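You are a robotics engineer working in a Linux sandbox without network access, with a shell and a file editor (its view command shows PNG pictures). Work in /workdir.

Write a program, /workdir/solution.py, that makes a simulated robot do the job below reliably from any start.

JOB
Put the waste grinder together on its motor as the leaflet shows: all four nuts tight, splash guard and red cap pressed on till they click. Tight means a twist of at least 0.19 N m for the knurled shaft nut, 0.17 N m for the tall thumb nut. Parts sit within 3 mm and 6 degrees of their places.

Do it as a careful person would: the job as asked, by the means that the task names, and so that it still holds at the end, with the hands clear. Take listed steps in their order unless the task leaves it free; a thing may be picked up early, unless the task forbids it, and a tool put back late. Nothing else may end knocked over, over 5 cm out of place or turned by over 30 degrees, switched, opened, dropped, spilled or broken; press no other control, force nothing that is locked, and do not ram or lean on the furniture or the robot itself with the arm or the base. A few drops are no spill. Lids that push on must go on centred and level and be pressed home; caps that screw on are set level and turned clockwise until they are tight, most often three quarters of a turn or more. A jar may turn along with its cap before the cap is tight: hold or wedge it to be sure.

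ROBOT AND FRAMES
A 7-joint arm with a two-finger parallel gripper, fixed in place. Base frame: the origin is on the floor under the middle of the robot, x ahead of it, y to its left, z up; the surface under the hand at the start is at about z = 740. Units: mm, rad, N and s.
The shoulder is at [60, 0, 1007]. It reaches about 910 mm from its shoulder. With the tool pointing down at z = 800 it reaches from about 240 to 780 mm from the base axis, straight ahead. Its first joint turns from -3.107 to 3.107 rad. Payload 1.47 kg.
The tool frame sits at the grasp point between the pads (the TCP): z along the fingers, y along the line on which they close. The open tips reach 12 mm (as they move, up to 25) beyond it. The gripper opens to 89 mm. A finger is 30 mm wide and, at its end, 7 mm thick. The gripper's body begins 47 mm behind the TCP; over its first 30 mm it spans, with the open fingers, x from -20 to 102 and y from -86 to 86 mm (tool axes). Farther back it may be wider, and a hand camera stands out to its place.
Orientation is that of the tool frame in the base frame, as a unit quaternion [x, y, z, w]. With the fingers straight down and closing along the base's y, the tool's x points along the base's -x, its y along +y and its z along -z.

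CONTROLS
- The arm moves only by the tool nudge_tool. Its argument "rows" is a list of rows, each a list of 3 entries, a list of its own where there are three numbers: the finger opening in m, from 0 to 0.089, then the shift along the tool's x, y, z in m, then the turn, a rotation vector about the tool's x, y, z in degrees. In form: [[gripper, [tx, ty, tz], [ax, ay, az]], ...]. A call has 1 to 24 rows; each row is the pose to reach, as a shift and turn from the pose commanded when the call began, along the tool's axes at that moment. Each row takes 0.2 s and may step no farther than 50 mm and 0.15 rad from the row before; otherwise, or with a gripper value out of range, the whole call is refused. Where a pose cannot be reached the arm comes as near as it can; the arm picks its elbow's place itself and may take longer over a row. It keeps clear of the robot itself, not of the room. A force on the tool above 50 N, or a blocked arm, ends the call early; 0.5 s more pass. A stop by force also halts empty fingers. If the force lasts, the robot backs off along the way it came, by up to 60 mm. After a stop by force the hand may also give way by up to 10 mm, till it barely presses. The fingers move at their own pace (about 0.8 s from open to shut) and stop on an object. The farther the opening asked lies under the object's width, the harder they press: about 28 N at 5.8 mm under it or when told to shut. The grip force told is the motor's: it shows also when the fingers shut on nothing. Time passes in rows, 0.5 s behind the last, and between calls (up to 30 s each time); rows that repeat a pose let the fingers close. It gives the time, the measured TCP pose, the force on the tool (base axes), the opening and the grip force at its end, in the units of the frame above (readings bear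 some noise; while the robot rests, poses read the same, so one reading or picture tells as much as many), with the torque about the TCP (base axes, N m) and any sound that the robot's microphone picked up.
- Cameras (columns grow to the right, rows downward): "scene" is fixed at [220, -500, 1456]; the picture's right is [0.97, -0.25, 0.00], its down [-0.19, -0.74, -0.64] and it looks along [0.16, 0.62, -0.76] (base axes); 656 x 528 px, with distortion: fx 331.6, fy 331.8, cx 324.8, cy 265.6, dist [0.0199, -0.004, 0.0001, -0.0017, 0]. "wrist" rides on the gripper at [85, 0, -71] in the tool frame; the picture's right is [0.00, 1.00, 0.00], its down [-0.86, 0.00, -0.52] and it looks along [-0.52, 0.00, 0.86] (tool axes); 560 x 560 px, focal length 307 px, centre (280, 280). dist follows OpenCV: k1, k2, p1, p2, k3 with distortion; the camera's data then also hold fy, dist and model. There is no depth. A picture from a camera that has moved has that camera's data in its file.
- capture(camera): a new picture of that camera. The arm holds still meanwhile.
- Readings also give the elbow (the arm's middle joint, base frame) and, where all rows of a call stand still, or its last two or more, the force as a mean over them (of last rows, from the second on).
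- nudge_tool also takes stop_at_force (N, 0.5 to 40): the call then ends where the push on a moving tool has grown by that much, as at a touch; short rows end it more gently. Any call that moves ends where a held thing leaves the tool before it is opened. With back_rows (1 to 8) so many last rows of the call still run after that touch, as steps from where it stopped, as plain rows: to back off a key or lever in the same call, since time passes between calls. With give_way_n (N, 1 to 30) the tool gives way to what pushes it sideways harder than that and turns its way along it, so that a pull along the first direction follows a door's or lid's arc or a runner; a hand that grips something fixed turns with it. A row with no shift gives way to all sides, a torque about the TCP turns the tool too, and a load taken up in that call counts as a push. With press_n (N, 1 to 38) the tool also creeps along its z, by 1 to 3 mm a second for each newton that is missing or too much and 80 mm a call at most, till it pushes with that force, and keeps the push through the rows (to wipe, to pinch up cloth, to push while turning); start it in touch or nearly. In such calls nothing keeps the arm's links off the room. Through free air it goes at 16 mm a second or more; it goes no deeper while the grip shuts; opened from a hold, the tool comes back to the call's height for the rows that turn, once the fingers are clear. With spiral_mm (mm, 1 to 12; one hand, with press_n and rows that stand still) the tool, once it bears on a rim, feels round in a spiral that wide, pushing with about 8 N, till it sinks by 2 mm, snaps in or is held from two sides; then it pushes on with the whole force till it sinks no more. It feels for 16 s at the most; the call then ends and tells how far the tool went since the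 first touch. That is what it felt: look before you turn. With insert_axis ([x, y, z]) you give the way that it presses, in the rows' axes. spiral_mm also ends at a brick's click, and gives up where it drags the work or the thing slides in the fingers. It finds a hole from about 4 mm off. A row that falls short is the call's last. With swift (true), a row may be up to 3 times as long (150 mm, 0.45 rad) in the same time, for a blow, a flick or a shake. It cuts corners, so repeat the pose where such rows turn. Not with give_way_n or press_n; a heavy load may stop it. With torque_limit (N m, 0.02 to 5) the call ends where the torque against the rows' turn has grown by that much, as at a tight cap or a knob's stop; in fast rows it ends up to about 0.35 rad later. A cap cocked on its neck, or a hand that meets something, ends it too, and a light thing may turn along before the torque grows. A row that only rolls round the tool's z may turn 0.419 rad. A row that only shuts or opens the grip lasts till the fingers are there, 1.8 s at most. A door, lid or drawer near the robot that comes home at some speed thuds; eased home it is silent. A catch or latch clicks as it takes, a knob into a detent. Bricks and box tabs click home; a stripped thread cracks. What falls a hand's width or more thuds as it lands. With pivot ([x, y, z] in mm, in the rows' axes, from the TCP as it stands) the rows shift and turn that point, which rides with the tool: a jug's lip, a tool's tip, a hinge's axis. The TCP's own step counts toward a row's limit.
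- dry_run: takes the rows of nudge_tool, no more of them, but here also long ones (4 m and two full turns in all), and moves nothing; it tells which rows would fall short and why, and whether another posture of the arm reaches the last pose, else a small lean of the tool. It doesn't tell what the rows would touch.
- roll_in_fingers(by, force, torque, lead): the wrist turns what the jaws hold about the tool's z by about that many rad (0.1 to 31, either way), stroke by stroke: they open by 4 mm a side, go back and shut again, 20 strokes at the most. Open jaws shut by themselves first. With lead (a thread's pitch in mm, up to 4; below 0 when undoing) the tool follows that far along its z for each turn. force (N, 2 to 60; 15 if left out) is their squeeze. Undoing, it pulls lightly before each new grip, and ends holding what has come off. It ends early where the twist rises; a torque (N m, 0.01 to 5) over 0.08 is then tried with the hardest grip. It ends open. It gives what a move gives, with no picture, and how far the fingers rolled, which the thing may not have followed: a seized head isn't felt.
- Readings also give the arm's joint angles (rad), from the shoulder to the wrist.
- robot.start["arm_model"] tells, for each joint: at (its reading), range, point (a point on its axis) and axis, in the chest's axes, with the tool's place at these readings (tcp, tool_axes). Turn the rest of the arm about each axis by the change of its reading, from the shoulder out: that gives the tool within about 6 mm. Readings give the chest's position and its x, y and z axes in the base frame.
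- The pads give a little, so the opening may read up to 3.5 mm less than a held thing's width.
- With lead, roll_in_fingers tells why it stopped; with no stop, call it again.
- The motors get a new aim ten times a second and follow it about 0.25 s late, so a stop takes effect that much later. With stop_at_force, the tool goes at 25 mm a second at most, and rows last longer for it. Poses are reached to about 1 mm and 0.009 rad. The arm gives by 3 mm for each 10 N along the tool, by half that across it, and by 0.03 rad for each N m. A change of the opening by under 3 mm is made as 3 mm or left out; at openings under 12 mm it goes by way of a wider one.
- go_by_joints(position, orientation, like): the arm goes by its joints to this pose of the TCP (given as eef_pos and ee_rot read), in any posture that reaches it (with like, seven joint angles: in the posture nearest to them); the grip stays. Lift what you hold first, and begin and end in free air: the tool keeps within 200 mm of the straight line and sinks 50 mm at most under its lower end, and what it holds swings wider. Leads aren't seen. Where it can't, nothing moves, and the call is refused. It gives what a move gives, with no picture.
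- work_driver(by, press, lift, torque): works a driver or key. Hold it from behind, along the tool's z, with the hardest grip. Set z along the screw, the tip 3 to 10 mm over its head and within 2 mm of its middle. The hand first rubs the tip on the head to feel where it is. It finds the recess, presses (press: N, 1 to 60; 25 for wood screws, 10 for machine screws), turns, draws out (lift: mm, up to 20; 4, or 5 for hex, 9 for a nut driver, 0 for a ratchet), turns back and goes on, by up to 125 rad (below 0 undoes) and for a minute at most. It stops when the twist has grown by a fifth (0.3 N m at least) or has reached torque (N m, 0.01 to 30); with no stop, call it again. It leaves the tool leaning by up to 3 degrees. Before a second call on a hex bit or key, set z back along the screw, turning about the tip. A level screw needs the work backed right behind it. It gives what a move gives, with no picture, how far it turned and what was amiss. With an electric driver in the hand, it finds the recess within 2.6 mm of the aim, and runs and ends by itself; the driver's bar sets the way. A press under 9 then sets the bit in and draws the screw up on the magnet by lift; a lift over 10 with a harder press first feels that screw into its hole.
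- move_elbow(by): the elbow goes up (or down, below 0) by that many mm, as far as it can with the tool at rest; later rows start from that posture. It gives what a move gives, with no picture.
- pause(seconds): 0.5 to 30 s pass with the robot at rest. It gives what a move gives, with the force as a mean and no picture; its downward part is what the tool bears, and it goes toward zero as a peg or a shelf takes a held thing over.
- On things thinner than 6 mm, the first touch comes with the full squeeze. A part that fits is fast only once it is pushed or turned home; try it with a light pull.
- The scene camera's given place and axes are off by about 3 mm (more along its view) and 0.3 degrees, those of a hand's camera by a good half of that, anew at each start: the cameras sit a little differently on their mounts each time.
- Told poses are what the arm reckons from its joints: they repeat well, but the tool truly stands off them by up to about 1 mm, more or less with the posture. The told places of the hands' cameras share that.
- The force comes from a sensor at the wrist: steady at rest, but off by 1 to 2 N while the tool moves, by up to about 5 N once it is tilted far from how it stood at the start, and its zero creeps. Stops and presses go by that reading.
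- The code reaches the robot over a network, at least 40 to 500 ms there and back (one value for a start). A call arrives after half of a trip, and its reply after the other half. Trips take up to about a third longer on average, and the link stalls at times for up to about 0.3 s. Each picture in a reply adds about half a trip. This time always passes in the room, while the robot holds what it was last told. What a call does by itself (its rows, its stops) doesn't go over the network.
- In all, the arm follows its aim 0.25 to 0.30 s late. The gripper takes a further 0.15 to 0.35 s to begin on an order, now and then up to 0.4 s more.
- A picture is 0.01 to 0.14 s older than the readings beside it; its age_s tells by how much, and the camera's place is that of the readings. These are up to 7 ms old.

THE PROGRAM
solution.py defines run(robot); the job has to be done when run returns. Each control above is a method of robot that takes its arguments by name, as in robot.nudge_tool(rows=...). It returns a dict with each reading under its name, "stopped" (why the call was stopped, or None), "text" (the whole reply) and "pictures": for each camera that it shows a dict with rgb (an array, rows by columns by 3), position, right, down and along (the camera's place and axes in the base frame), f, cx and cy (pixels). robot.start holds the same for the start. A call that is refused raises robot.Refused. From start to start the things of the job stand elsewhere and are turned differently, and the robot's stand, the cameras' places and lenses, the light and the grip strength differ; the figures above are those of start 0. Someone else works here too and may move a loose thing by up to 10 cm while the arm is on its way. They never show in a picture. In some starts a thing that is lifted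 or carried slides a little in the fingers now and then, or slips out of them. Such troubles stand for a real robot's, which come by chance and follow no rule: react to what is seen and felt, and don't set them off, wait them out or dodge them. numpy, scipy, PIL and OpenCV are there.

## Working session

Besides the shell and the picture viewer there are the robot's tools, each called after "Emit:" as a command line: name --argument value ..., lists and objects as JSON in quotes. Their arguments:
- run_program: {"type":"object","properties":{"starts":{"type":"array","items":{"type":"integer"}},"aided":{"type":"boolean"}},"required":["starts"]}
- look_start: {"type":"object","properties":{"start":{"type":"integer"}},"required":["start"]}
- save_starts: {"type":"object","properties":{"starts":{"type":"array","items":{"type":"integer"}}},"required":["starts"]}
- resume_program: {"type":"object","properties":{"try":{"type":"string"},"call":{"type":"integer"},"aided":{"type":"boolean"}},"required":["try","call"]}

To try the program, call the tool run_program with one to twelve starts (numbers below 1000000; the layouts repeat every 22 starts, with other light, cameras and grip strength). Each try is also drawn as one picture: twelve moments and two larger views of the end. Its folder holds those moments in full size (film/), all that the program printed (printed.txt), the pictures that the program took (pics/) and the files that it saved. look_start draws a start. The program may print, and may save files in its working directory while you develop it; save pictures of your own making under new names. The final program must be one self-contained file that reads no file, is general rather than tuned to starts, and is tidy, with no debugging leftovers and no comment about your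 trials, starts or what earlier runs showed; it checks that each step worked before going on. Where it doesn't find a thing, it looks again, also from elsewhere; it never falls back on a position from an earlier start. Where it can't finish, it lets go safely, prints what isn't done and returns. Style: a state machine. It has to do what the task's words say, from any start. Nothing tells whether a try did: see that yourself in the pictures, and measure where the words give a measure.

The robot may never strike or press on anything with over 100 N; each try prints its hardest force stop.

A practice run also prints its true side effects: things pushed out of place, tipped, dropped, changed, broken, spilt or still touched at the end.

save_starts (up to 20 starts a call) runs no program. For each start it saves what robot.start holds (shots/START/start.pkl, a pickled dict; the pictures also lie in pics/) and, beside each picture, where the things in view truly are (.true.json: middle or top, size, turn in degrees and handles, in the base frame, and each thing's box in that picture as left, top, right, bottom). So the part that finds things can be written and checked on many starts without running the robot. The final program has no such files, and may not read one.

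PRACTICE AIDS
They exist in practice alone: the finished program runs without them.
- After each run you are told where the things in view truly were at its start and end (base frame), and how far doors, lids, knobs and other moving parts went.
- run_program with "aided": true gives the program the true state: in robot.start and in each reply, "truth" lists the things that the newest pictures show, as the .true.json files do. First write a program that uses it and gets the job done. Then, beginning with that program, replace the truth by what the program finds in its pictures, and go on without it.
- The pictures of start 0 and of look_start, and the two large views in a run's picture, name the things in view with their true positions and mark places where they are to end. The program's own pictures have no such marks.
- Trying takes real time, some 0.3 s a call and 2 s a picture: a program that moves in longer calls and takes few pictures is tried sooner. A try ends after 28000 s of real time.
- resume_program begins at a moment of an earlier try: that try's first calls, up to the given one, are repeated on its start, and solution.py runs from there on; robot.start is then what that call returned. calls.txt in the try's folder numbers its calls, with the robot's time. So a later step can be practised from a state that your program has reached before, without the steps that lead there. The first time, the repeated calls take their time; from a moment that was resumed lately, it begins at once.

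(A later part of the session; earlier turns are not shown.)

```bash
cd /workdir && ls && cat build.sh && wc -l src/* dev/* && cat src/10_geometry.py src/20_parts.py
```

```text
build.sh
dev
pics
runs
shots
solution.py
src
start0
tmp
#!/bin/sh
cd /workdir; cat src/*.py "$@" > solution.py
  177 src/10_geometry.py
   52 src/20_parts.py
   70 src/30_view.py
  164 src/40_arm.py
   78 dev/base.py
   23 dev/e1.py
   46 dev/meas.py
   39 dev/survey.py
   90 dev/vis.py
  739 total
"""Puts the waste grinder together on its motor, in the order of its leaflet.

Lengths are in mm and angles in rad. A pose is a 4 x 4 matrix; most helpers take stacks of them.
The bench frame sits under the motor's axis, with x toward the rear stud and z up.
"""
import math
from dataclasses import dataclass, field

import cv2
import numpy as np
from scipy.spatial.transform import Rotation

TABLE = 740.0
TURN = 2 * math.pi


class Trouble(Exception):
    """A step did not work; the state machine looks again and goes on from what it sees."""


# ---------------------------------------------------------------- poses

def unit(v):
    v = np.asarray(v, float)
    return v / np.maximum(np.linalg.norm(v, axis=-1, keepdims=True), 1e-9)


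def wrap(angle):
    return (angle + math.pi) % TURN - math.pi


def shift(x=0.0, y=0.0, z=0.0):
    x, y, z = np.broadcast_arrays(x, y, z)
    pose = np.tile(np.eye(4), x.shape + (1, 1))
    pose[..., :3, 3] = np.stack([x, y, z], -1)
    return pose


def about(axis, angle):
    angle = np.asarray(angle, float)
    i, j = (axis + 1) % 3, (axis + 2) % 3
    pose = np.tile(np.eye(4), angle.shape + (1, 1))
    pose[..., i, i] = pose[..., j, j] = np.cos(angle)
    pose[..., j, i] = np.sin(angle)
    pose[..., i, j] = -np.sin(angle)
    return pose


def rx(angle):
    return about(0, angle)


def ry(angle):
    return about(1, angle)


def rz(angle):
    return about(2, angle)


def inv(pose):
    return np.linalg.inv(pose)


def twist(step):
    """The pose for three shifts and a rotation vector."""
    pose = shift(*step[:3])
    pose[:3, :3] = Rotation.from_rotvec(step[3:]).as_matrix()
    return pose


def untwist(pose):
    return np.r_[pose[:3, 3], Rotation.from_matrix(pose[:3, :3]).as_rotvec()]


def apply(pose, points):
    """Points (n x 3) moved by a pose or by each of a stack of poses."""
    return points @ np.swapaxes(pose[..., :3, :3], -1, -2) + pose[..., None, :3, 3]


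def heading_of(pose):
    return math.atan2(pose[1, 0], pose[0, 0])


def tilt_of(pose):
    return math.acos(np.clip(pose[2, 2], -1, 1))


def apart(a, b):
    """Level distance between two poses."""
    return float(np.linalg.norm(a[:2, 3] - b[:2, 3]))


def circle(count):
    return np.arange(count) * TURN / count


def facing(heading, lean=0.0):
    """The tool with its camera toward `heading`, and its fingers leaning that way from straight down."""
    return rz(heading) @ ry(-np.asarray(lean)) @ rx(math.pi)


# ---------------------------------------------------------------- solids

class Tube:
    """An upright cylinder or cone, with or without a bore."""

    def __init__(self, radius, low, high, bore=0.0, x=0.0, y=0.0, top=None):
        self.radius, self.low, self.high, self.bore = radius, low, high, bore
        self.top = radius if top is None else top
        self.foot = np.array([x, y, 0.0])
        self.middle = np.array([x, y, (low + high) / 2])
        self.size = math.hypot(radius, (high - low) / 2)

    def radius_at(self, z):
        return self.radius + (self.top - self.radius) * (z - self.low) / (self.high - self.low)

    def distance(self, points):
        r = np.hypot(points[..., 0] - self.foot[0], points[..., 1] - self.foot[1])
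        z = points[..., 2]
        slope = math.cos(math.atan2(self.top - self.radius, self.high - self.low))
        side = (r - self.radius_at(np.clip(z, self.low, self.high))) * slope
        if self.bore:
            side = np.maximum(side, self.bore - r)
        end = np.maximum(self.low - z, z - self.high)
        return np.hypot(np.maximum(side, 0), np.maximum(end, 0)) + np.minimum(np.maximum(side, end), 0)

    def edges(self, eye):
        """Points and tangents on the rims, and on the contour as seen from `eye`."""
        rims = [(self.radius, self.low), (self.top, self.high)]
        if self.bore:
            rims += [(self.bore, self.low), (self.bore, self.high)]
        points, tangents = [], []
        for radius, z in rims:
            a = circle(int(np.clip(radius * 3, 12, 100)))
            points.append(self.foot + np.stack([radius * np.cos(a), radius * np.sin(a), z + 0 * a], 1))
            tangents.append(np.stack([-np.sin(a), np.cos(a), 0 * a], 1))
        ray = eye - self.foot
        graze = self.radius_at(ray[2]) / max(math.hypot(ray[0], ray[1]), 1e-6)
        count = int((self.high - self.low) / 2.5)
        if abs(graze) < 1 and count:
            along = (np.arange(count)[:, None] + 0.5) / count
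            for side in (1, -1):
                a = math.atan2(ray[1], ray[0]) + side * math.acos(graze)
                out = np.array([math.cos(a), math.sin(a), 0])
                line = out * (self.top - self.radius) + [0, 0, self.high - self.low]
                points.append(self.foot + out * self.radius + [0, 0, self.low] + along * line)
                tangents.append(np.tile(unit(line), (count, 1)))
        return np.vstack(points), np.vstack(tangents)


class Bar:
    """A box between the given x, y and z limits of its own frame."""

    def __init__(self, xs, ys, zs, frame=np.eye(4)):
        self.low, self.high = np.array([xs, ys, zs], float).T
        self.frame, self.back = frame, inv(frame)
        self.middle = apply(frame, (self.low + self.high)[None] / 2)[0]
        self.size = np.linalg.norm(self.high - self.low) / 2

    def distance(self, points):
        local = points @ self.back[:3, :3].T + self.back[:3, 3]
        out = np.maximum(self.low - local, local - self.high)
        return np.linalg.norm(np.maximum(out, 0), axis=-1) + np.minimum(out.max(-1), 0)

    def edges(self, eye):
        points, tangents = [], []
        span = self.high - self.low
        for axis in range(3):
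            count = int(min(span[axis] / 2, 30))
            for corner in ((0, 0), (0, 1), (1, 0), (1, 1)):
                share = np.zeros((count, 3))
                share[:, axis] = (np.arange(count) + 1) / (count + 1)
                share[:, [(axis + 1) % 3, (axis + 2) % 3]] = corner
                points.append(self.low + share * span)
                tangents.append(np.tile(self.frame[:3, axis], (count, 1)))
        return apply(self.frame, np.vstack(points)), np.vstack(tangents)


# ---------------------------------------------------------------- the parts

EARS = (0.0, math.radians(110), -math.radians(110))
STUD_CIRCLE, PIN_CIRCLE, INLET_CIRCLE, PEG_PITCH = 82.0, 33.0, 66.0, 42.0
FLOOR, RIM, STUD_TOP, SHAFT_TOP = 102.0, 114.0, 135.0, 149.0
STUDS = [(STUD_CIRCLE * math.cos(a), STUD_CIRCLE * math.sin(a)) for a in EARS]

SOLIDS = {
    "motor": [Tube(62, 96, RIM, 59), Tube(59, 0, FLOOR), Tube(6, FLOOR, 135), Tube(3.6, 135, SHAFT_TOP)]
    + [Bar((61, 91), (-8.7, 8.7), (106, RIM), rz(a)) for a in EARS]
    + [Tube(3, RIM, STUD_TOP, 0, x, y) for x, y in STUDS],
    "seal": [Tube(15, 0, 9, 6.3)],
    "spacer": [Tube(11, 0, 10, 6.3)],
    "plate": [Tube(52, 0, 4), Tube(13, 4, 16.5, 6.3)]
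    + [Tube(3.2, 4, 16.5, 0, x) for x in (PIN_CIRCLE, -PIN_CIRCLE)],
    "lug": [Tube(8, 0, 11, 4), Bar((6, 16.6), (-5.3, 5.3), (0, 11))],
    "shaft nut": [Tube(12.8, 0, 16, 4.2)],
    "ring": [Tube(57, 0, 40, 54.2)],
    "hopper": [Tube(62, 0, 34), Tube(62, 34, 66, 36, top=39.5), Tube(39.5, 66, 81.5, 36),
               Tube(11, 50, 54.5, 0, -INLET_CIRCLE), Tube(7.6, 54.5, 70.3, 0, -INLET_CIRCLE)]
    + [Bar((61, 75), (-7.8, 7.8), (0, 5), rz(a)) for a in EARS]
    + [Tube(9.7, 0, 5, 3.8, x, y) for x, y in STUDS],
    "thumb nut": [Tube(7, 0, 40, 3.6), Tube(12.5, 40, 53.6)],
    "guard": [Tube(45, 0, 14.7, 22)],
    "cap": [Tube(11, 0, 18.6)],
    "holder": [Bar((-62, 62), (-20, 20), (0, 8.5))]
    + [Tube(2.7, 8.5, 22, 0, x) for x in (-PEG_PITCH, 0, PEG_PITCH)],
}

# What to keep clear of, in the bench frame: the wall, the leaflet and the next job's things.
ROOM = [
    Bar((-900, 900), (335, 700), (-700, 900)),
    Bar((0, 200), (-340, 335), (0, 310), shift(189) @ ry(math.radians(31.5))),
    Bar((45, 400), (-900, -388), (0, 112)),
    Bar((-244, 45), (-900, -393), (0, 42)),
]
WORK_AREA = ((-250, 215), (-395, 330))


@dataclass(eq=False)
class Thing:
    """A part as it was seen."""
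    kind: str
    pose: np.ndarray
    score: float = 1.0
    views: list = field(default_factory=list)

    @property
    def solids(self):
        return SOLIDS[self.kind]
```

```bash
cd /workdir && cat src/30_view.py src/40_arm.py dev/survey.py
```

```text
# ---------------------------------------------------------------- pictures

CAMERA = np.array([[0, -0.856, -0.517, 85.0], [1, 0, 0, 0], [0, -0.517, 0.856, -70.3], [0, 0, 0, 1]])
RAY_STEPS = np.r_[0.6, 1.3, 2:20:1.5, 20:170:4.0]


def tip_reach(opening):
    """How far the fingertips stand beyond the TCP; they swing out as the fingers close."""
    return math.sqrt(52 ** 2 - ((opening - 20) / 2) ** 2) - 26.7


def outline(solids, eye):
    """Points and tangents of the edges that show from `eye`."""
    points, tangents = (np.vstack(each) for each in zip(*(solid.edges(eye) for solid in solids)))
    rays = points[:, None] + unit(eye - points)[:, None] * RAY_STEPS[:, None]
    shown = np.all([solid.distance(rays).min(1) > 0.02 for solid in solids], 0)
    return points[shown], tangents[shown]


class View:
    """A picture of the wrist camera, with the camera's pose."""

    def __init__(self, picture, opening):
        self.rgb, self.opening = picture["rgb"], opening
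        self.focus, self.centre = picture["f"], np.array([picture["cx"], picture["cy"]])
        self.told = shift(*picture["position"])
        axes = np.array([picture["right"], picture["down"], picture["along"]])
        self.told[:3, :3] = Rotation.from_matrix(axes.T).as_matrix()
        self.tool = self.told @ inv(CAMERA)
        self.smooth = cv2.GaussianBlur(self.rgb.astype(np.float32), (0, 0), 0.7)
        self.free = self.beside_fingers(opening)
        self.correct(np.eye(4))

    def correct(self, mount):
        """Sets how the camera truly sits, against where it is said to sit."""
        self.pose = self.told @ mount
        self.back, self.eye = inv(self.pose), self.pose[:3, 3]

    def beside_fingers(self, opening):
        free = np.ones(self.rgb.shape[:2], np.uint8)
        free[505:] = 0
        blocks = [(15, 0, 6.5, 18, 0), (15, 0, 13, 45, 16), (18, 2, 20, 62, 40), (18, 0, 55, 85, 58)]
        for side in (1, -1):
            for half, inner, outer, far, near in blocks:
                corners = np.array([[x, side * (opening / 2 + y), tip_reach(opening) - z]
                                    for x in (half, -half) for y in (inner, outer) for z in (far, near)])
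                local = apply(inv(CAMERA), corners)
                pixels = self.centre + self.focus * local[:, :2] / local[:, 2:]
                cv2.fillConvexPoly(free, cv2.convexHull(pixels.astype(np.int32)), 0)
        return cv2.erode(free, np.ones((13, 13), np.uint8), borderValue=0)

    def project(self, points):
        local = points @ self.back[:3, :3].T + self.back[:3, 3]
        return self.centre + self.focus * local[..., :2] / np.maximum(local[..., 2:], 1e-3)

    def on_plane(self, pixels, z):
        """Where the pixels' rays meet the level plane at height z."""
        pixels = np.asarray(pixels, float)
        rays = np.concatenate([(pixels - self.centre) / self.focus, np.ones(pixels.shape[:-1] + (1,))], -1)
        rays = rays @ self.pose[:3, :3].T
        return self.eye + rays * (z - self.eye[2]) / np.minimum(rays[..., 2:], -1e-3)

    @staticmethod
    def sample(image, pixels):
        pixels = np.clip(pixels, -9, 9999).astype(np.float32)
        grid = pixels.reshape(len(pixels), -1, 2)
        values = cv2.remap(image, grid[..., 0], grid[..., 1], cv2.INTER_LINEAR)
        return values.reshape(pixels.shape[:-1] + image.shape[2:])


# ---------------------------------------------------------------- the arm's shape and reach

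SHOULDER = np.array([60.0, 0.0, 1007.0])
UPPER_ARM, FOREARM, HAND = (52.5, 0.0, 293.0), (-77.5, 0.0, 342.5), (-76.0, 0.0, 246.8)
JOINT_LIMITS = np.array([[-3.0, -1.95, -3.0, 0.0, -2.9, -1.6, -2.98], [3.0, 2.0, 3.0, 3.1, 2.9, 3.05, 2.98]])
STRETCH = 645.0
COLUMN = Tube(100, 0, 1090, 0, SHOULDER[0])


def chain(joints):
    """Elbow, wrist and tool poses for joint angles."""
    q = np.moveaxis(joints, -1, 0)
    elbow = shift(*SHOULDER) @ rz(q[0]) @ ry(q[1]) @ rz(q[2]) @ shift(*UPPER_ARM)
    wrist = elbow @ ry(q[3]) @ shift(*FOREARM)
    return elbow, wrist, wrist @ rz(q[4]) @ ry(q[5]) @ shift(*HAND) @ rz(q[6] + math.pi)


def posture(tools):
    """Elbow-up joint angles for tool poses, the wrist's place from the shoulder, and whether they work."""
    upper, fore = np.linalg.norm(UPPER_ARM), np.linalg.norm(FOREARM)
    upper_skew, fore_skew = math.atan2(UPPER_ARM[0], UPPER_ARM[2]), math.atan2(FOREARM[0], FOREARM[2])
    target, axis = tools[..., :3, 3] - SHOULDER, tools[..., :3, 2]
    inward = -target * [1, 1, 0]
    side = unit(inward - axis * (inward * axis).sum(-1, keepdims=True))
    for _ in range(14):
        wrist = target - HAND[2] * axis - HAND[0] * side
        q1 = np.arctan2(wrist[..., 1], wrist[..., 0])
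        bend = np.arccos(np.clip(((wrist ** 2).sum(-1) - upper ** 2 - fore ** 2) / (2 * upper * fore), -1, 1))
        q2 = (np.arctan2(np.hypot(wrist[..., 0], wrist[..., 1]), wrist[..., 2]) - upper_skew
              - np.arctan2(fore * np.sin(bend), upper + fore * np.cos(bend)))
        q4 = bend + upper_skew - fore_skew
        forearm = rz(q1) @ ry(q2 + q4)
        rest = np.swapaxes(forearm[..., :3, :3], -1, -2) @ tools[..., :3, :3]
        q5 = np.arctan2(rest[..., 1, 2], rest[..., 0, 2])
        q6 = np.arccos(np.clip(rest[..., 2, 2], -1, 1))
        side = unit(side + (forearm @ rz(q5) @ ry(q6))[..., :3, 0])
    q7 = np.arctan2(-rest[..., 2, 1], rest[..., 2, 0])
    joints = np.stack([q1, q2, 0 * q1, q4, q5, q6, q7], -1)
    good = np.all((joints > JOINT_LIMITS[0]) & (joints < JOINT_LIMITS[1]), -1) & (q6 > 0.3) & (np.abs(q5) < 1.9)
    good &= np.linalg.norm(wrist, axis=-1) < STRETCH + 0.5
    good &= np.linalg.norm(chain(joints)[2][..., :3, 3] - tools[..., :3, 3], axis=-1) < 2
    return joints, wrist, good


def drawn_in(tools):
    """The poses, shifted toward the shoulder as far as they are out of reach."""
    tools = np.array(tools)
    for _ in range(2):
        wrist = posture(tools)[1]
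        spare = np.hypot(wrist[..., 0], wrist[..., 1]) - np.sqrt(np.maximum(STRETCH ** 2 - wrist[..., 2] ** 2, 0))
        tools[..., :3, 3] -= unit(wrist * [1, 1, 0]) * np.maximum(spare, 0)[..., None]
    return tools


def hand_balls(opening):
    """Balls (x, y, z, radius) that stand for the fingers, the gripper and its camera, in the tool frame."""
    tip, balls = tip_reach(opening), []
    for side in (1, -1):
        for back, faces in ((0, (0, 7)), (8, (0, 7)), (16, (0, 13)), (28, (0, 13)), (42, (0, 16))):
            balls += [(x, side * (opening / 2 + y), tip - back, 0) for x in (-15, -7.5, 0, 7.5, 15) for y in faces]
        for out, z in ((16, tip - 54), (26, -48), (27, -62)):
            balls += [(x, side * (opening / 2 + out), z, 17) for x in (-7, 7)]
        balls += [(x, side * 33, z, 24) for x, z in ((0, -68), (-6, -90), (6, -90), (-14, -118), (14, -118))]
        balls += [(-44, side * 12, z, 20) for z in (-108, -130)]
    balls += [(0, 0, -68, 24), (0, 0, -95, 32), (91, 0, -81, 25), (66, 0, -96, 14), (44, 0, -108, 14)]
    balls += [(0, 0, z, 47) for z in (-150, -180, -210, -245)]
    return np.array(balls, float)


def skin(kind):
    """Points on a part's edges, to check its way."""
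    return np.vstack([solid.edges(np.array([0, 0, 1e4]))[0][::4] for solid in SOLIDS[kind]])


def clearances(tools, joints, balls, obstacles):
    """For each pose, the room that the hand and the forearm leave to the table and to each obstacle."""
    elbow, wrist, _ = chain(joints)
    ends = [elbow[..., :3, 3], wrist[..., :3, 3], tools[..., :3, 3] - HAND[2] * tools[..., :3, 2]]
    links = np.stack([a + (b - a) * t for a, b in zip(ends, ends[1:]) for t in (0, 0.25, 0.5, 0.75)], -2)
    hand = apply(tools, balls[:, :3])
    points = np.concatenate([hand, links], -2)
    radii = np.r_[balls[:, 3], [72.0] * 4, [58.0] * 4]
    rooms = [(points[..., 2] - TABLE - radii).min(-1), (COLUMN.distance(hand) - balls[:, 3]).min(-1)]
    low, high = (points - radii[:, None]).reshape(-1, 3).min(0), (points + radii[:, None]).reshape(-1, 3).max(0)
    for pose, solids in obstacles:
        local = None
        for solid in solids:
            middle = apply(pose, solid.middle[None])[0]
            if np.linalg.norm(middle - np.clip(middle, low, high)) < solid.size + 25:
                local = apply(inv(pose), points) if local is None else local
                rooms.append((solid.distance(local) - radii).min(-1))
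    return np.stack(rooms, -1)


# ---------------------------------------------------------------- the arm's controls

def line(start, end, stride=45.0, swing=0.14):
    """Evenly spaced poses on the straight way from `start` (left out) to `end`."""
    step = untwist(inv(start) @ end)
    count = max(1, math.ceil(np.linalg.norm(step[:3]) / stride), math.ceil(np.linalg.norm(step[3:]) / swing))
    return [start @ twist(step * k / count) for k in range(1, count + 1)]


class Arm:
    """Turns absolute poses into the robot's relative rows and keeps its readings."""

    def __init__(self, robot):
        self.robot = robot
        self.jaw = 89.0
        self.sounds = ""
        self.read(robot.start)

    def read(self, reply):
        self.reply = reply
        self.pose = shift(*reply["eef_pos"])
        self.pose[:3, :3] = Rotation.from_quat(reply["ee_rot"]).as_matrix()
        self.force, self.moment = np.array(reply["contact_force"]), np.array(reply["moment"])
        self.opening, self.joints = reply["opening"], np.array(reply["joint angles"])
        self.stopped = reply["stopped"]
        self.sounds += "".join(row for row in reply["text"].splitlines() if "sound" in row or "heard" in row)

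    def follow(self, poses, jaw=None, **options):
        """Goes through the poses, a row each; returns why it stopped early, or None."""
        self.jaw = self.jaw if jaw is None else float(np.clip(jaw, 0, 89))
        aim = self.pose
        for first in range(0, len(poses), 24):
            batch = poses[first:first + 24]
            steps = [untwist(inv(aim) @ pose) for pose in batch]
            rows = [[self.jaw / 1000, (s[:3] / 1000).tolist(), np.degrees(s[3:]).tolist()] for s in steps]
            self.read(self.robot.nudge_tool(rows=rows, **options))
            if self.stopped:
                return self.stopped
            aim = batch[-1]
        return None

    def move(self, pose, stride=45.0, **options):
        return self.follow(line(self.pose, pose, stride), **options)

    def settle(self, pose, within=0.3):
        """Takes out what the last move left over."""
        for _ in range(3):
            error = untwist(inv(self.pose) @ pose)
            if np.linalg.norm(error[:3]) < within and np.linalg.norm(error[3:]) < 0.006:
                break
            self.move(pose)

    def set_jaw(self, opening):
        self.follow([self.pose], jaw=opening)

    def rest(self):
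        """The force at rest."""
        self.follow([self.pose] * 2)
        return self.force

    def square_up(self, pose):
        """Goes to a pose in the elbow-up posture."""
        self.read(self.robot.go_by_joints(
            position=pose[:3, 3].tolist(), orientation=Rotation.from_matrix(pose[:3, :3]).as_quat().tolist(),
            like=posture(pose)[0].tolist()))

    def picture(self):
        return View(self.robot.capture(camera="wrist")["pictures"]["wrist"], self.opening)

import pickle
def run(robot):
    a=Arm(robot); pics=[]
    def snap(n):
        r=robot.capture(camera='wrist'); pics.append((n,r['pictures']['wrist'],a.opening,r['truth']))
    pics.append(('start',robot.start['pictures']['wrist'],a.opening,robot.start['truth']))
    p=a.pose[:3,3]-SHOULDER; az=math.atan2(p[1],p[0])
    home=shift(*SHOULDER)@rz(az)@shift(270,0,150)
    near=a.pose.copy(); near[:3,3]=home[:3,3]
    a.move(near)
    try: a.square_up(home@facing(0))
    except robot.Refused as e: print('REFUSED',e)
    print(np.round(a.joints,2),a.stopped)
    a.square_up(shift(*SHOULDER)@rz(az*.7)@shift(400,0,200)@facing(0,.7)); snap('high')
    m=[t for P in pics for t in P[3] if t['name']=='grinder motor']
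    if m: m=m[0]; B=shift(m['centre'][0],m['centre'][1],740)@rz(math.radians(m['yaw']+90))@shift(-14.5)
    else: B=shift(60,0,740)@rz(math.pi/4)@shift(650.5,-7); print('no motor')
    def azim(P): return math.atan2(P[1,3],P[0,3]-60)
    def go(T):
        q0=posture(a.pose)[0]; q1,_,ok=posture(T)
        P=chain(q0+(q1-q0)*np.linspace(0,1,200)[:,None])[2]; out=[a.pose]
        for i in range(1,200):
            s=untwist(inv(out[-1])@P[i])
            if np.linalg.norm(s[:3])>38 or np.linalg.norm(s[3:])>.11: out.append(P[i])
        r=a.follow(out[1:]+[T]); e=untwist(inv(T)@a.pose)
        print(ok,r,np.round(e[:3],1),np.round(e[3:],3),np.round(a.joints-q1,2))
    for k,(x,y) in enumerate([(-170,-220),(-170,130),(50,130),(50,-170)]):
        C=B@shift(x,y,390); d=C[:3,3]-SHOULDER; r=math.hypot(d[0],d[1])
        C=shift(*SHOULDER)@rz(azim(C))@shift(max(r,380),0,d[2])
        T=C@facing(0,.543); T=shift(*(C[:3,3]-(T@CAMERA)[:3,3]))@T
        go(drawn_in(T)); snap(f's{k}')
    T=drawn_in(shift(B[0,3],B[1,3],945)@facing(azim(B)))
    for k,s in enumerate((-2.1,0,2.1)):
        go(T@rz(s))
        if k==1:
            for i in range(3): a.move(T@rz(s)); print('   settle',np.round(untwist(inv(T)@a.pose),3))
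        snap(f'c{k}')
    pickle.dump(pics,open('survey.pkl','wb'))
```

View /workdir/start0/pics/000_scene.png

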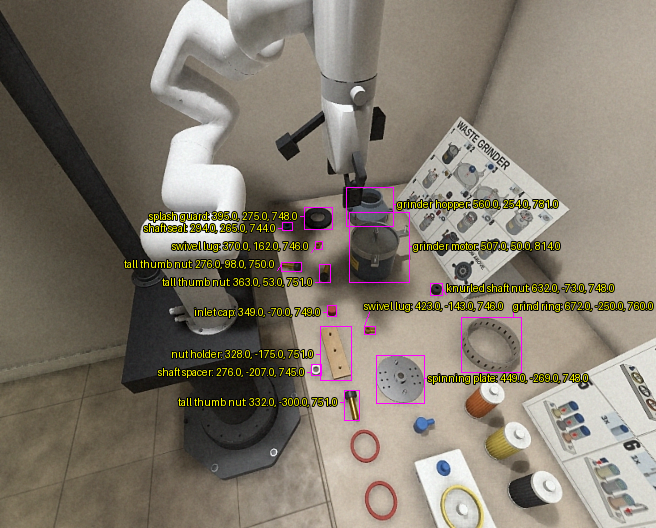

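```bash
cd /workdir && cat dev/vis.py dev/meas.py tmp/sh.py; ls runs runs/010_start0 runs/009_start8 | head -120; ls tmp | head -80
```

```text
import math
import numpy as np, cv2
from scipy.spatial.transform import Rotation

def unit(v):
    v=np.asarray(v,float); return v/np.maximum(np.linalg.norm(v,axis=-1,keepdims=True),1e-9)
def turn(v): return Rotation.from_rotvec(v).as_matrix()
def rz(a): return turn([0,0,a])
class Tube:
    def __init__(s,r,z0,z1,bore=0.,x=0.,y=0.,top=None,n=None):
        s.r,s.z0,s.z1,s.bore,s.c,s.top=r,z0,z1,bore,np.array([x,y,0.]),r if top is None else top
        s.n=n or int(np.clip(round(r*2.5),16,120))
    def inside(s,P):
        d=np.hypot(P[...,0]-s.c[0],P[...,1]-s.c[1]); z=P[...,2]
        return (z>s.z0-.02)&(z<s.z1+.02)&(d>=s.bore)&(d<s.r+(s.top-s.r)*(z-s.z0)/(s.z1-s.z0))
    def edges(s,eye):
        a=np.arange(s.n)*2*np.pi/s.n; U=np.stack([np.cos(a),np.sin(a),0*a],1); V=np.stack([-np.sin(a),np.cos(a),0*a],1)
        X,T=[],[]
        for r,z in [(s.r,s.z0),(s.top,s.z1)]+[(s.bore,s.z0),(s.bore,s.z1)]*int(s.bore>0):
            X.append(s.c+U*r+[0,0,z]);T.append(V)
        e=eye-s.c; k=(s.r+(s.top-s.r)*(e[2]-s.z0)/(s.z1-s.z0))/max(np.hypot(e[0],e[1]),1e-6)
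        m=max(3,s.n//4); t=((np.arange(m)+.5)/m)[:,None]
        for sg in (1,-1):
            b=math.atan2(e[1],e[0])+sg*math.acos(np.clip(k,-1,1)); u=np.array([math.cos(b),math.sin(b),0])
            p0=s.c+u*s.r+[0,0,s.z0];p1=s.c+u*s.top+[0,0,s.z1]
            X.append(p0+t*(p1-p0)); T.append(np.tile(unit(p1-p0)*(abs(k)<1),(m,1)))
        return np.vstack(X),np.vstack(T)
class Bar:
    def __init__(s,x0,x1,half,z0,z1,yaw=0.,n=12):
        s.lo,s.hi,s.R,s.n=np.array([x0,-half,z0],float),np.array([x1,half,z1],float),rz(yaw),n
    def inside(s,P):
        Q=P@s.R; return np.all((Q>s.lo-.02)&(Q<s.hi+.02),-1)
    def edges(s,eye):
        X,T=[],[]
        for ax in range(3):
            m=s.n if ax<2 else 2
            for i in (0,1):
                for j in (0,1):
                    u=np.zeros((m,3));u[:,ax]=(np.arange(m)+1)/(m+1);u[:,(ax+1)%3]=i;u[:,(ax+2)%3]=j
                    X.append(s.lo+u*(s.hi-s.lo));T.append(np.tile(np.eye(3)[ax],(m,1)))
        return np.vstack(X)@s.R.T,np.vstack(T)@s.R.T
STEPS=np.r_[0.6,1.2,2:30:1.,30:170:3.]
def outline(solids,eye,seen=True):
    E=[q.edges(eye) for q in solids]; X=np.vstack([e[0] for e in E]);T=np.vstack([e[1] for e in E])
    if not seen: return X,T
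    P=X[:,None]+unit(eye-X)[:,None]*STEPS[:,None]
    ok=np.abs(T).sum(1)>0
    for q in solids: ok&=~q.inside(P).any(1)
    return X,T,ok
CAM_T=np.array([85.03,0,-70.27]); 
CAM_R=np.array([[0,1,0],[-.856,0,-.517],[-.517,0,.856]])
def reach(g): return math.sqrt(52**2-((g-20)/2)**2)-26.7
class View:
    def __init__(s,pic,opening):
        s.rgb=pic['rgb']; s.f,s.c=pic['f'],np.array([pic['cx'],pic['cy']])
        s.C0=np.array(pic['position'],float); s.M0=Rotation.from_matrix([pic['right'],pic['down'],pic['along']]).as_matrix()
        s.img=cv2.GaussianBlur(s.rgb.astype(np.float32),(0,0),.7)
        s.mount(np.zeros(6))
        s.free=np.ones(s.rgb.shape[:2],np.uint8); s.free[500:]=0
        tip=reach(opening)
        for side in (1,-1):
            for x,y0,y1,z0,z1 in [(15.5,0,7.5,-14,0),(16,0,13,-45,-14),(18,4,28,-48,-30),(18,0,55,-85,-48)]:
                P=np.array([[a,side*(opening/2+b),tip+c] for a in (x,-x) for b in (y0,y1) for c in (z0,z1)])
                Q=(P-CAM_T)@CAM_R.T
                cv2.fillConvexPoly(s.free,cv2.convexHull((s.c+s.f*Q[:,:2]/Q[:,2:]).astype(np.int32)),0)
        s.free=cv2.erode(s.free,np.ones((13,13),np.uint8),borderValue=0)
    def mount(s,m):
        s.C=s.C0+s.M0.T@m[:3]; s.M=turn(m[3:])@s.M0
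    def project(s,X):
        Q=(X-s.C)@s.M.T
        return s.c+s.f*Q[...,:2]/np.maximum(Q[...,2:],1e-3)
    def ray(s,uv):
        uv=np.asarray(uv,float)
        return unit(np.concatenate([(uv-s.c)/s.f,np.ones(uv.shape[:-1]+(1,))],-1)@s.M)
    def at(s,uv,z):
        d=s.ray(uv); return s.C+d*((z-s.C[2])/d[...,2:])
    def sample(s,img,uv,interp=cv2.INTER_LINEAR):
        uv=np.clip(uv,-10,2000).astype(np.float32); return cv2.remap(img,uv[...,0],uv[...,1],interp,borderValue=0)
    def match(s,X,T,w):
        uv=s.project(X); t=unit(s.project(X+T*.1)-uv); n=np.stack([-t[:,1],t[:,0]],1)
        o=np.arange(-w-1.5,w+1.6,.5)
        P=uv[:,None]+n[:,None]*o[:,None]
        I=sum(s.sample(s.img,P+t[:,None]*k) for k in (-1.5,0,1.5))/3
        G=np.linalg.norm(I[:,2:]-I[:,:-2],axis=2)/(I[:,1:-1].mean(2)+25); o=o[1:-1]
        pk=(G[:,1:-1]>=G[:,2:])&(G[:,1:-1]>G[:,:-2])
        S=np.sqrt(G[:,1:-1])*pk*np.exp(-.5*(o[1:-1]/(w*.6))**2)
        i=S.argmax(1)+1; k=np.arange(len(X)); a,b,c=G[k,i-1],G[k,i],G[k,i+1]
        d=o[i]+.25*(a-c)/np.minimum(a-2*b+c,-1e-6)
        wt=np.clip((b-.02)/.08,0,1)*(S.max(1)>0)*s.sample(s.free,uv[:,None],cv2.INTER_NEAREST)[:,0]
        return uv+n*np.clip(d,-w-1,w+1)[:,None],n,wt
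import sys,pickle; sys.path.insert(0,'/workdir/dev')
from vis import *
np.set_printoptions(precision=2,suppress=True,linewidth=160)
def V(f):
    r=pickle.load(open('/workdir/runs/'+f+'.pkl','rb')); return View(r['pictures']['wrist'],r.get('opening',88.8))
def pfit(views,model,P,free,mount=None,fitmount=False,ws=(8,6,4,3,2,2,1.5,1.5)):
    """model(P)->(solids,R,t)"""
    mount=np.zeros(6) if mount is None else mount.copy()
    x=np.r_[[P[k] for k in free],mount if fitmount else []]
    def setup(x):
        Q=dict(P);Q.update(zip(free,x)); m=x[len(free):] if fitmount else mount
        for v in views: v.mount(m)
        return model(Q)
    for w in ws:
        S,R,t=setup(x); D=[]
        for v in views:
            X,T,ok=outline(S,R.T@(v.C-t)); D.append((ok,)+v.match(X[ok]@R.T+t,T[ok]@R.T,w))
        def res(x):
            S,R,t=setup(x)
            return np.concatenate([((v.project(outline(S,R.T@(v.C-t),False)[0][ok]@R.T+t)-q)*n).sum(1) for v,(ok,q,n,_) in zip(views,D)])
        W=np.concatenate([d[3] for d in D])
        r=res(x); J=np.stack([(res(x+e*1e-4)-r)/1e-4 for e in np.eye(len(x))],1); dx=0*x
        for it in range(4):
            ww=W/(1+((r+J@dx)/(w*.3))**2); H=J.T@(J*ww[:,None])+np.eye(len(x))*.3; g=J.T@(ww*r)
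            if fitmount:
                pr=np.r_[np.zeros(len(free)),[1/1.**2]*3,[1/.002**2]*3]; H+=np.diag(pr); g+=pr*x
            dx=-np.linalg.solve(H,g)
        x=x+dx
    setup(x); Q=dict(P);Q.update(zip(free,x))
    print({k:round(float(Q[k]),2) for k in free},'rms %.2f'%np.sqrt((ww*r*r).sum()/ww.sum()),'n',int(ww.sum()),len(ww))
    if fitmount: mount=x[len(free):]; print('mount',mount[:3],np.degrees(mount[3:]))
    return Q,mount
def draw(views,SRt,out,sc=3,cols=3,size=None):
    S,R,t=SRt; ims=[]
    for v in views:
        X,T,ok=outline(S,R.T@(v.C-t)); uv=v.project(X[ok]@R.T+t)
        c=(uv.max(0)+uv.min(0))/2; h=size or (uv.max(0)-uv.min(0)).max()/2+10; N=int(sc); s=N/2/h
        A=np.array([[s,0,N/2-c[0]*s],[0,s,N/2-c[1]*s]])
        im=cv2.warpAffine(v.rgb[...,::-1].copy(),A,(N,N),flags=cv2.INTER_CUBIC)
        im=(255*(im/255.)**.7).astype(np.uint8)
        for p in uv: cv2.circle(im,tuple(map(int,(A@[*p,1])*16)),16,(0,255,0) if v.sample(v.free,p[None,None])[0,0] else (0,0,255),-1,cv2.LINE_AA,4)
        ims.append(im)
    while len(ims)%cols: ims.append(ims[0]*0)
    im=np.vstack([np.hstack(ims[i:i+cols]) for i in range(0,len(ims),cols)])
    if out: cv2.imwrite(out,im)
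    return im
import sys,pickle,cv2,numpy as np
# usage: sh.py out scale cols files...
out,sc,cols=sys.argv[1],float(sys.argv[2]),int(sys.argv[3])
ims=[]
for f in sys.argv[4:]:
    crop=None
    if ':' in f: f,c=f.split(':'); crop=list(map(int,c.split(',')))
    if f.endswith('pkl'):
        r=pickle.load(open(f,'rb')); im=list(r['pictures'].values())[0]['rgb'][...,::-1]
    else: im=cv2.imread(f)
    if crop: im=im[crop[1]:crop[3],crop[0]:crop[2]]
    im=cv2.resize(np.ascontiguousarray(im),None,fx=sc,fy=sc,interpolation=cv2.INTER_CUBIC if sc>1 else cv2.INTER_AREA)
    cv2.putText(im,f.split('/')[-1][:-4],(3,14),0,.5,(0,255,255),1)
    ims.append(im)
h=max(i.shape[0] for i in ims);w=max(i.shape[1] for i in ims)
ims=[cv2.copyMakeBorder(i,0,h-i.shape[0],0,w-i.shape[1],0) for i in ims]
while len(ims)%cols: ims.append(ims[0]*0)
cv2.imwrite(out,np.vstack([np.hstack(ims[i:i+cols]) for i in range(0,len(ims),cols)]))
runs:
002_start1
004_start0
005_start0
008_start0
009_start8
010_start0
010_start1
010_start10
010_start2
010_start3
010_start4
010_start5
010_start6
010_start7
010_start8
010_start9

runs/009_start8:
calls.txt
film
film.png
grind_ring0.pkl
grind_ring1.pkl
grind_ring2.pkl
grind_ring3.pkl
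grinder_hopper0.pkl
grinder_hopper1.pkl
grinder_hopper2.pkl
grinder_hopper3.pkl
inlet_cap0.pkl
inlet_cap1.pkl
inlet_cap2.pkl
inlet_cap3.pkl
knurled_shaft_nut0.pkl
knurled_shaft_nut1.pkl
knurled_shaft_nut2.pkl
knurled_shaft_nut3.pkl
mot0.pkl
mot1.pkl
mot2.pkl
nut_holder0.pkl
nut_holder1.pkl
nut_holder2.pkl
nut_holder3.pkl
pics
printed.txt
shaft_seal0.pkl
shaft_seal1.pkl
shaft_seal2.pkl
shaft_seal3.pkl
shaft_spacer0.pkl
shaft_spacer1.pkl
shaft_spacer2.pkl
shaft_spacer3.pkl
solution.py
spinning_plate0.pkl
spinning_plate1.pkl
spinning_plate2.pkl
spinning_plate3.pkl
splash_guard0.pkl
splash_guard1.pkl
splash_guard2.pkl
splash_guard3.pkl
swivel_lug0.pkl
swivel_lug1.pkl
swivel_lug2.pkl
swivel_lug3.pkl
tall_thumb_nut0.pkl
tall_thumb_nut1.pkl
tall_thumb_nut2.pkl
tall_thumb_nut3.pkl

runs/010_start0:
calls.txt
film
film.png
pics
printed.txt
solution.py
survey.pkl
a.png
b.png
f.py
g.py
kin.py
lay.pkl
lay.py
leaf.py
m1.py
m2.py
m3.py
m_scene0.png
m_scene1.png
m_wrist0.png
m_wrist1.png
mont.py
mot.pkl
sh.py
```

```bash
cd /workdir && cat shots/0/pics/000_scene.true.json | head -c 2500; python3 - <<'E'
import pickle
s=pickle.load(open('shots/0/start.pkl','rb'))
print(s.keys()); print(s['text'][:1500])
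E
```

```text
{"time_s": 0.0, "things": [{"name": "shaft seal", "centre": [294.0, 265.0, 744.0], "size": [30.0, 30.0, 9.0], "yaw": -108.0, "tilt": 0, "foot_top_z": [740.0, 749.0], "box": [282, 222, 292, 230]}, {"name": "shaft spacer", "centre": [276.0, -207.0, 745.0], "size": [22.0, 22.0, 10.0], "yaw": -5.0, "tilt": 0, "foot_top_z": [740.0, 750.0], "box": [311, 364, 321, 375]}, {"name": "spinning plate", "centre": [449.0, -269.0, 748.0], "size": [104.0, 104.0, 17.0], "yaw": 83.0, "tilt": 0, "foot_top_z": [740.0, 757.0], "box": [376, 355, 424, 403]}, {"name": "swivel lug", "centre": [370.0, 162.0, 746.0], "size": [25.0, 16.0, 11.0], "yaw": 48.0, "tilt": 0, "foot_top_z": [740.0, 751.0], "box": [315, 241, 322, 249]}, {"name": "swivel lug", "centre": [423.0, -143.0, 746.0], "size": [25.0, 16.0, 11.0], "yaw": -17.0, "tilt": 0, "foot_top_z": [740.0, 751.0], "box": [364, 326, 375, 334]}, {"name": "grind ring", "centre": [672.0, -250.0, 760.0], "size": [114.0, 114.0, 40.0], "yaw": 107.0, "tilt": 0, "foot_top_z": [740.0, 780.0], "box": [461, 317, 521, 372]}, {"name": "grinder hopper", "centre": [560.0, 254.0, 781.0], "size": [173.0, 168.0, 82.0], "yaw": -87.0, "tilt": 0, "foot_top_z": [740.0, 822.0], "box": [346, 187, 393, 226]}, {"name": "knurled shaft nut", "centre": [632.0, -73.0, 748.0], "size": [26.0, 26.0, 16.0], "yaw": 90.0, "tilt": 0, "foot_top_z": [740.0, 756.0], "box": [430, 283, 442, 295]}, {"name": "tall thumb nut", "centre": [276.0, 98.0, 750.0], "size": [25.0, 25.0, 54.0], "yaw": -141.0, "tilt": 82, "foot_top_z": [730.0, 770.0], "box": [281, 262, 301, 271]}, {"name": "tall thumb nut", "centre": [332.0, -300.0, 751.0], "size": [25.0, 25.0, 54.0], "yaw": -174.0, "tilt": 82, "foot_top_z": [729.0, 772.0], "box": [344, 390, 359, 420]}, {"name": "tall thumb nut", "centre":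 [363.0, 53.0, 751.0], "size": [25.0, 25.0, 54.0], "yaw": 147.0, "tilt": 82, "foot_top_z": [729.0, 772.0], "box": [319, 264, 330, 282]}, {"name": "splash guard", "centre": [395.0, 275.0, 748.0], "size": [90.0, 90.0, 15.0], "yaw": 111.0, "tilt": 0, "foot_top_z": [740.0, 755.0], "box": [304, 207, 332, 229]}, {"name": "inlet cap", "centre": [349.0, -70.0, 749.0], "size": [22.0, 22.0, 19.0], "yaw": 41.0, "tilt": 0, "foot_top_z": [740.0, 759.0], "box": [327, 305, 336, 316]}, {"name": "grinder motor", "centre": [507.0, 50.0, 814.0], "size": [177.0, 153.0, 149.0], "yaw": -90.0, "tilt": 0, "foot_top_z": [740.0, 889.0], "box": [349, 212, 409, 282]}, {"name": "nut holder", "centre": [328.0, -175.0, 751.0], "size"dict_keys(['stopped', 'text', 't', 'eef_pos', 'ee_rot', 'contact_force', 'moment', 'opening', 'grasp_force', 'joint angles', 'elbow', 'chest position', 'chest axes', 'pictures', 'arm_model'])
t: 0.0
eef_pos: [372.8, -39.2, 1104.5]
ee_rot: [0.0, 1.0, 0.0, 0.001]
contact_force: [0.0, 0.0, 0.0]
moment: [0.0, 0.0, 0.0]
opening: 88.8
grasp_force: 0.1
joint angles: [-1.833, -1.239, 0.726, 2.046, 0.799, 2.07, 2.049]
elbow: [162.1, 245.9, 1139.1]
chest position: [0.1, 0.1, 1007.1]
chest axes: [[1.0, 0.0004, 0.0], [-0.0004, 1.0, 0.0], [0.0, 0.0, 1.0]]
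```

```bash
cd /workdir && R=runs/009_start8; python3 tmp/sh.py tmp/a.png 0.8 4 $R/shaft_seal1.pkl $R/shaft_spacer1.pkl $R/spinning_plate1.pkl $R/swivel_lug1.pkl $R/knurled_shaft_nut1.pkl $R/grind_ring1.pkl $R/grinder_hopper1.pkl $R/tall_thumb_nut1.pkl $R/splash_guard1.pkl $R/inlet_cap1.pkl $R/nut_holder1.pkl $R/mot1.pkl
python3 - <<'E'
import pickle,cv2,numpy as np
ims=[]
for s in (0,3):
    P=pickle.load(open(f'runs/010_start{s}/survey.pkl','rb'))
    print([p[0] for p in P])
    ims.append(np.hstack([cv2.resize(p[1]['rgb'][...,::-1],None,fx=.7,fy=.7,interpolation=cv2.INTER_AREA) for p in P[1:6]]))
cv2.imwrite('tmp/b.png',np.vstack(ims))
E
```

```text
['start', 'high', 's0', 's1', 's2', 's3', 'c0', 'c1', 'c2']
['start', 'high', 's0', 's1', 's2', 's3', 'c0', 'c1', 'c2']
```

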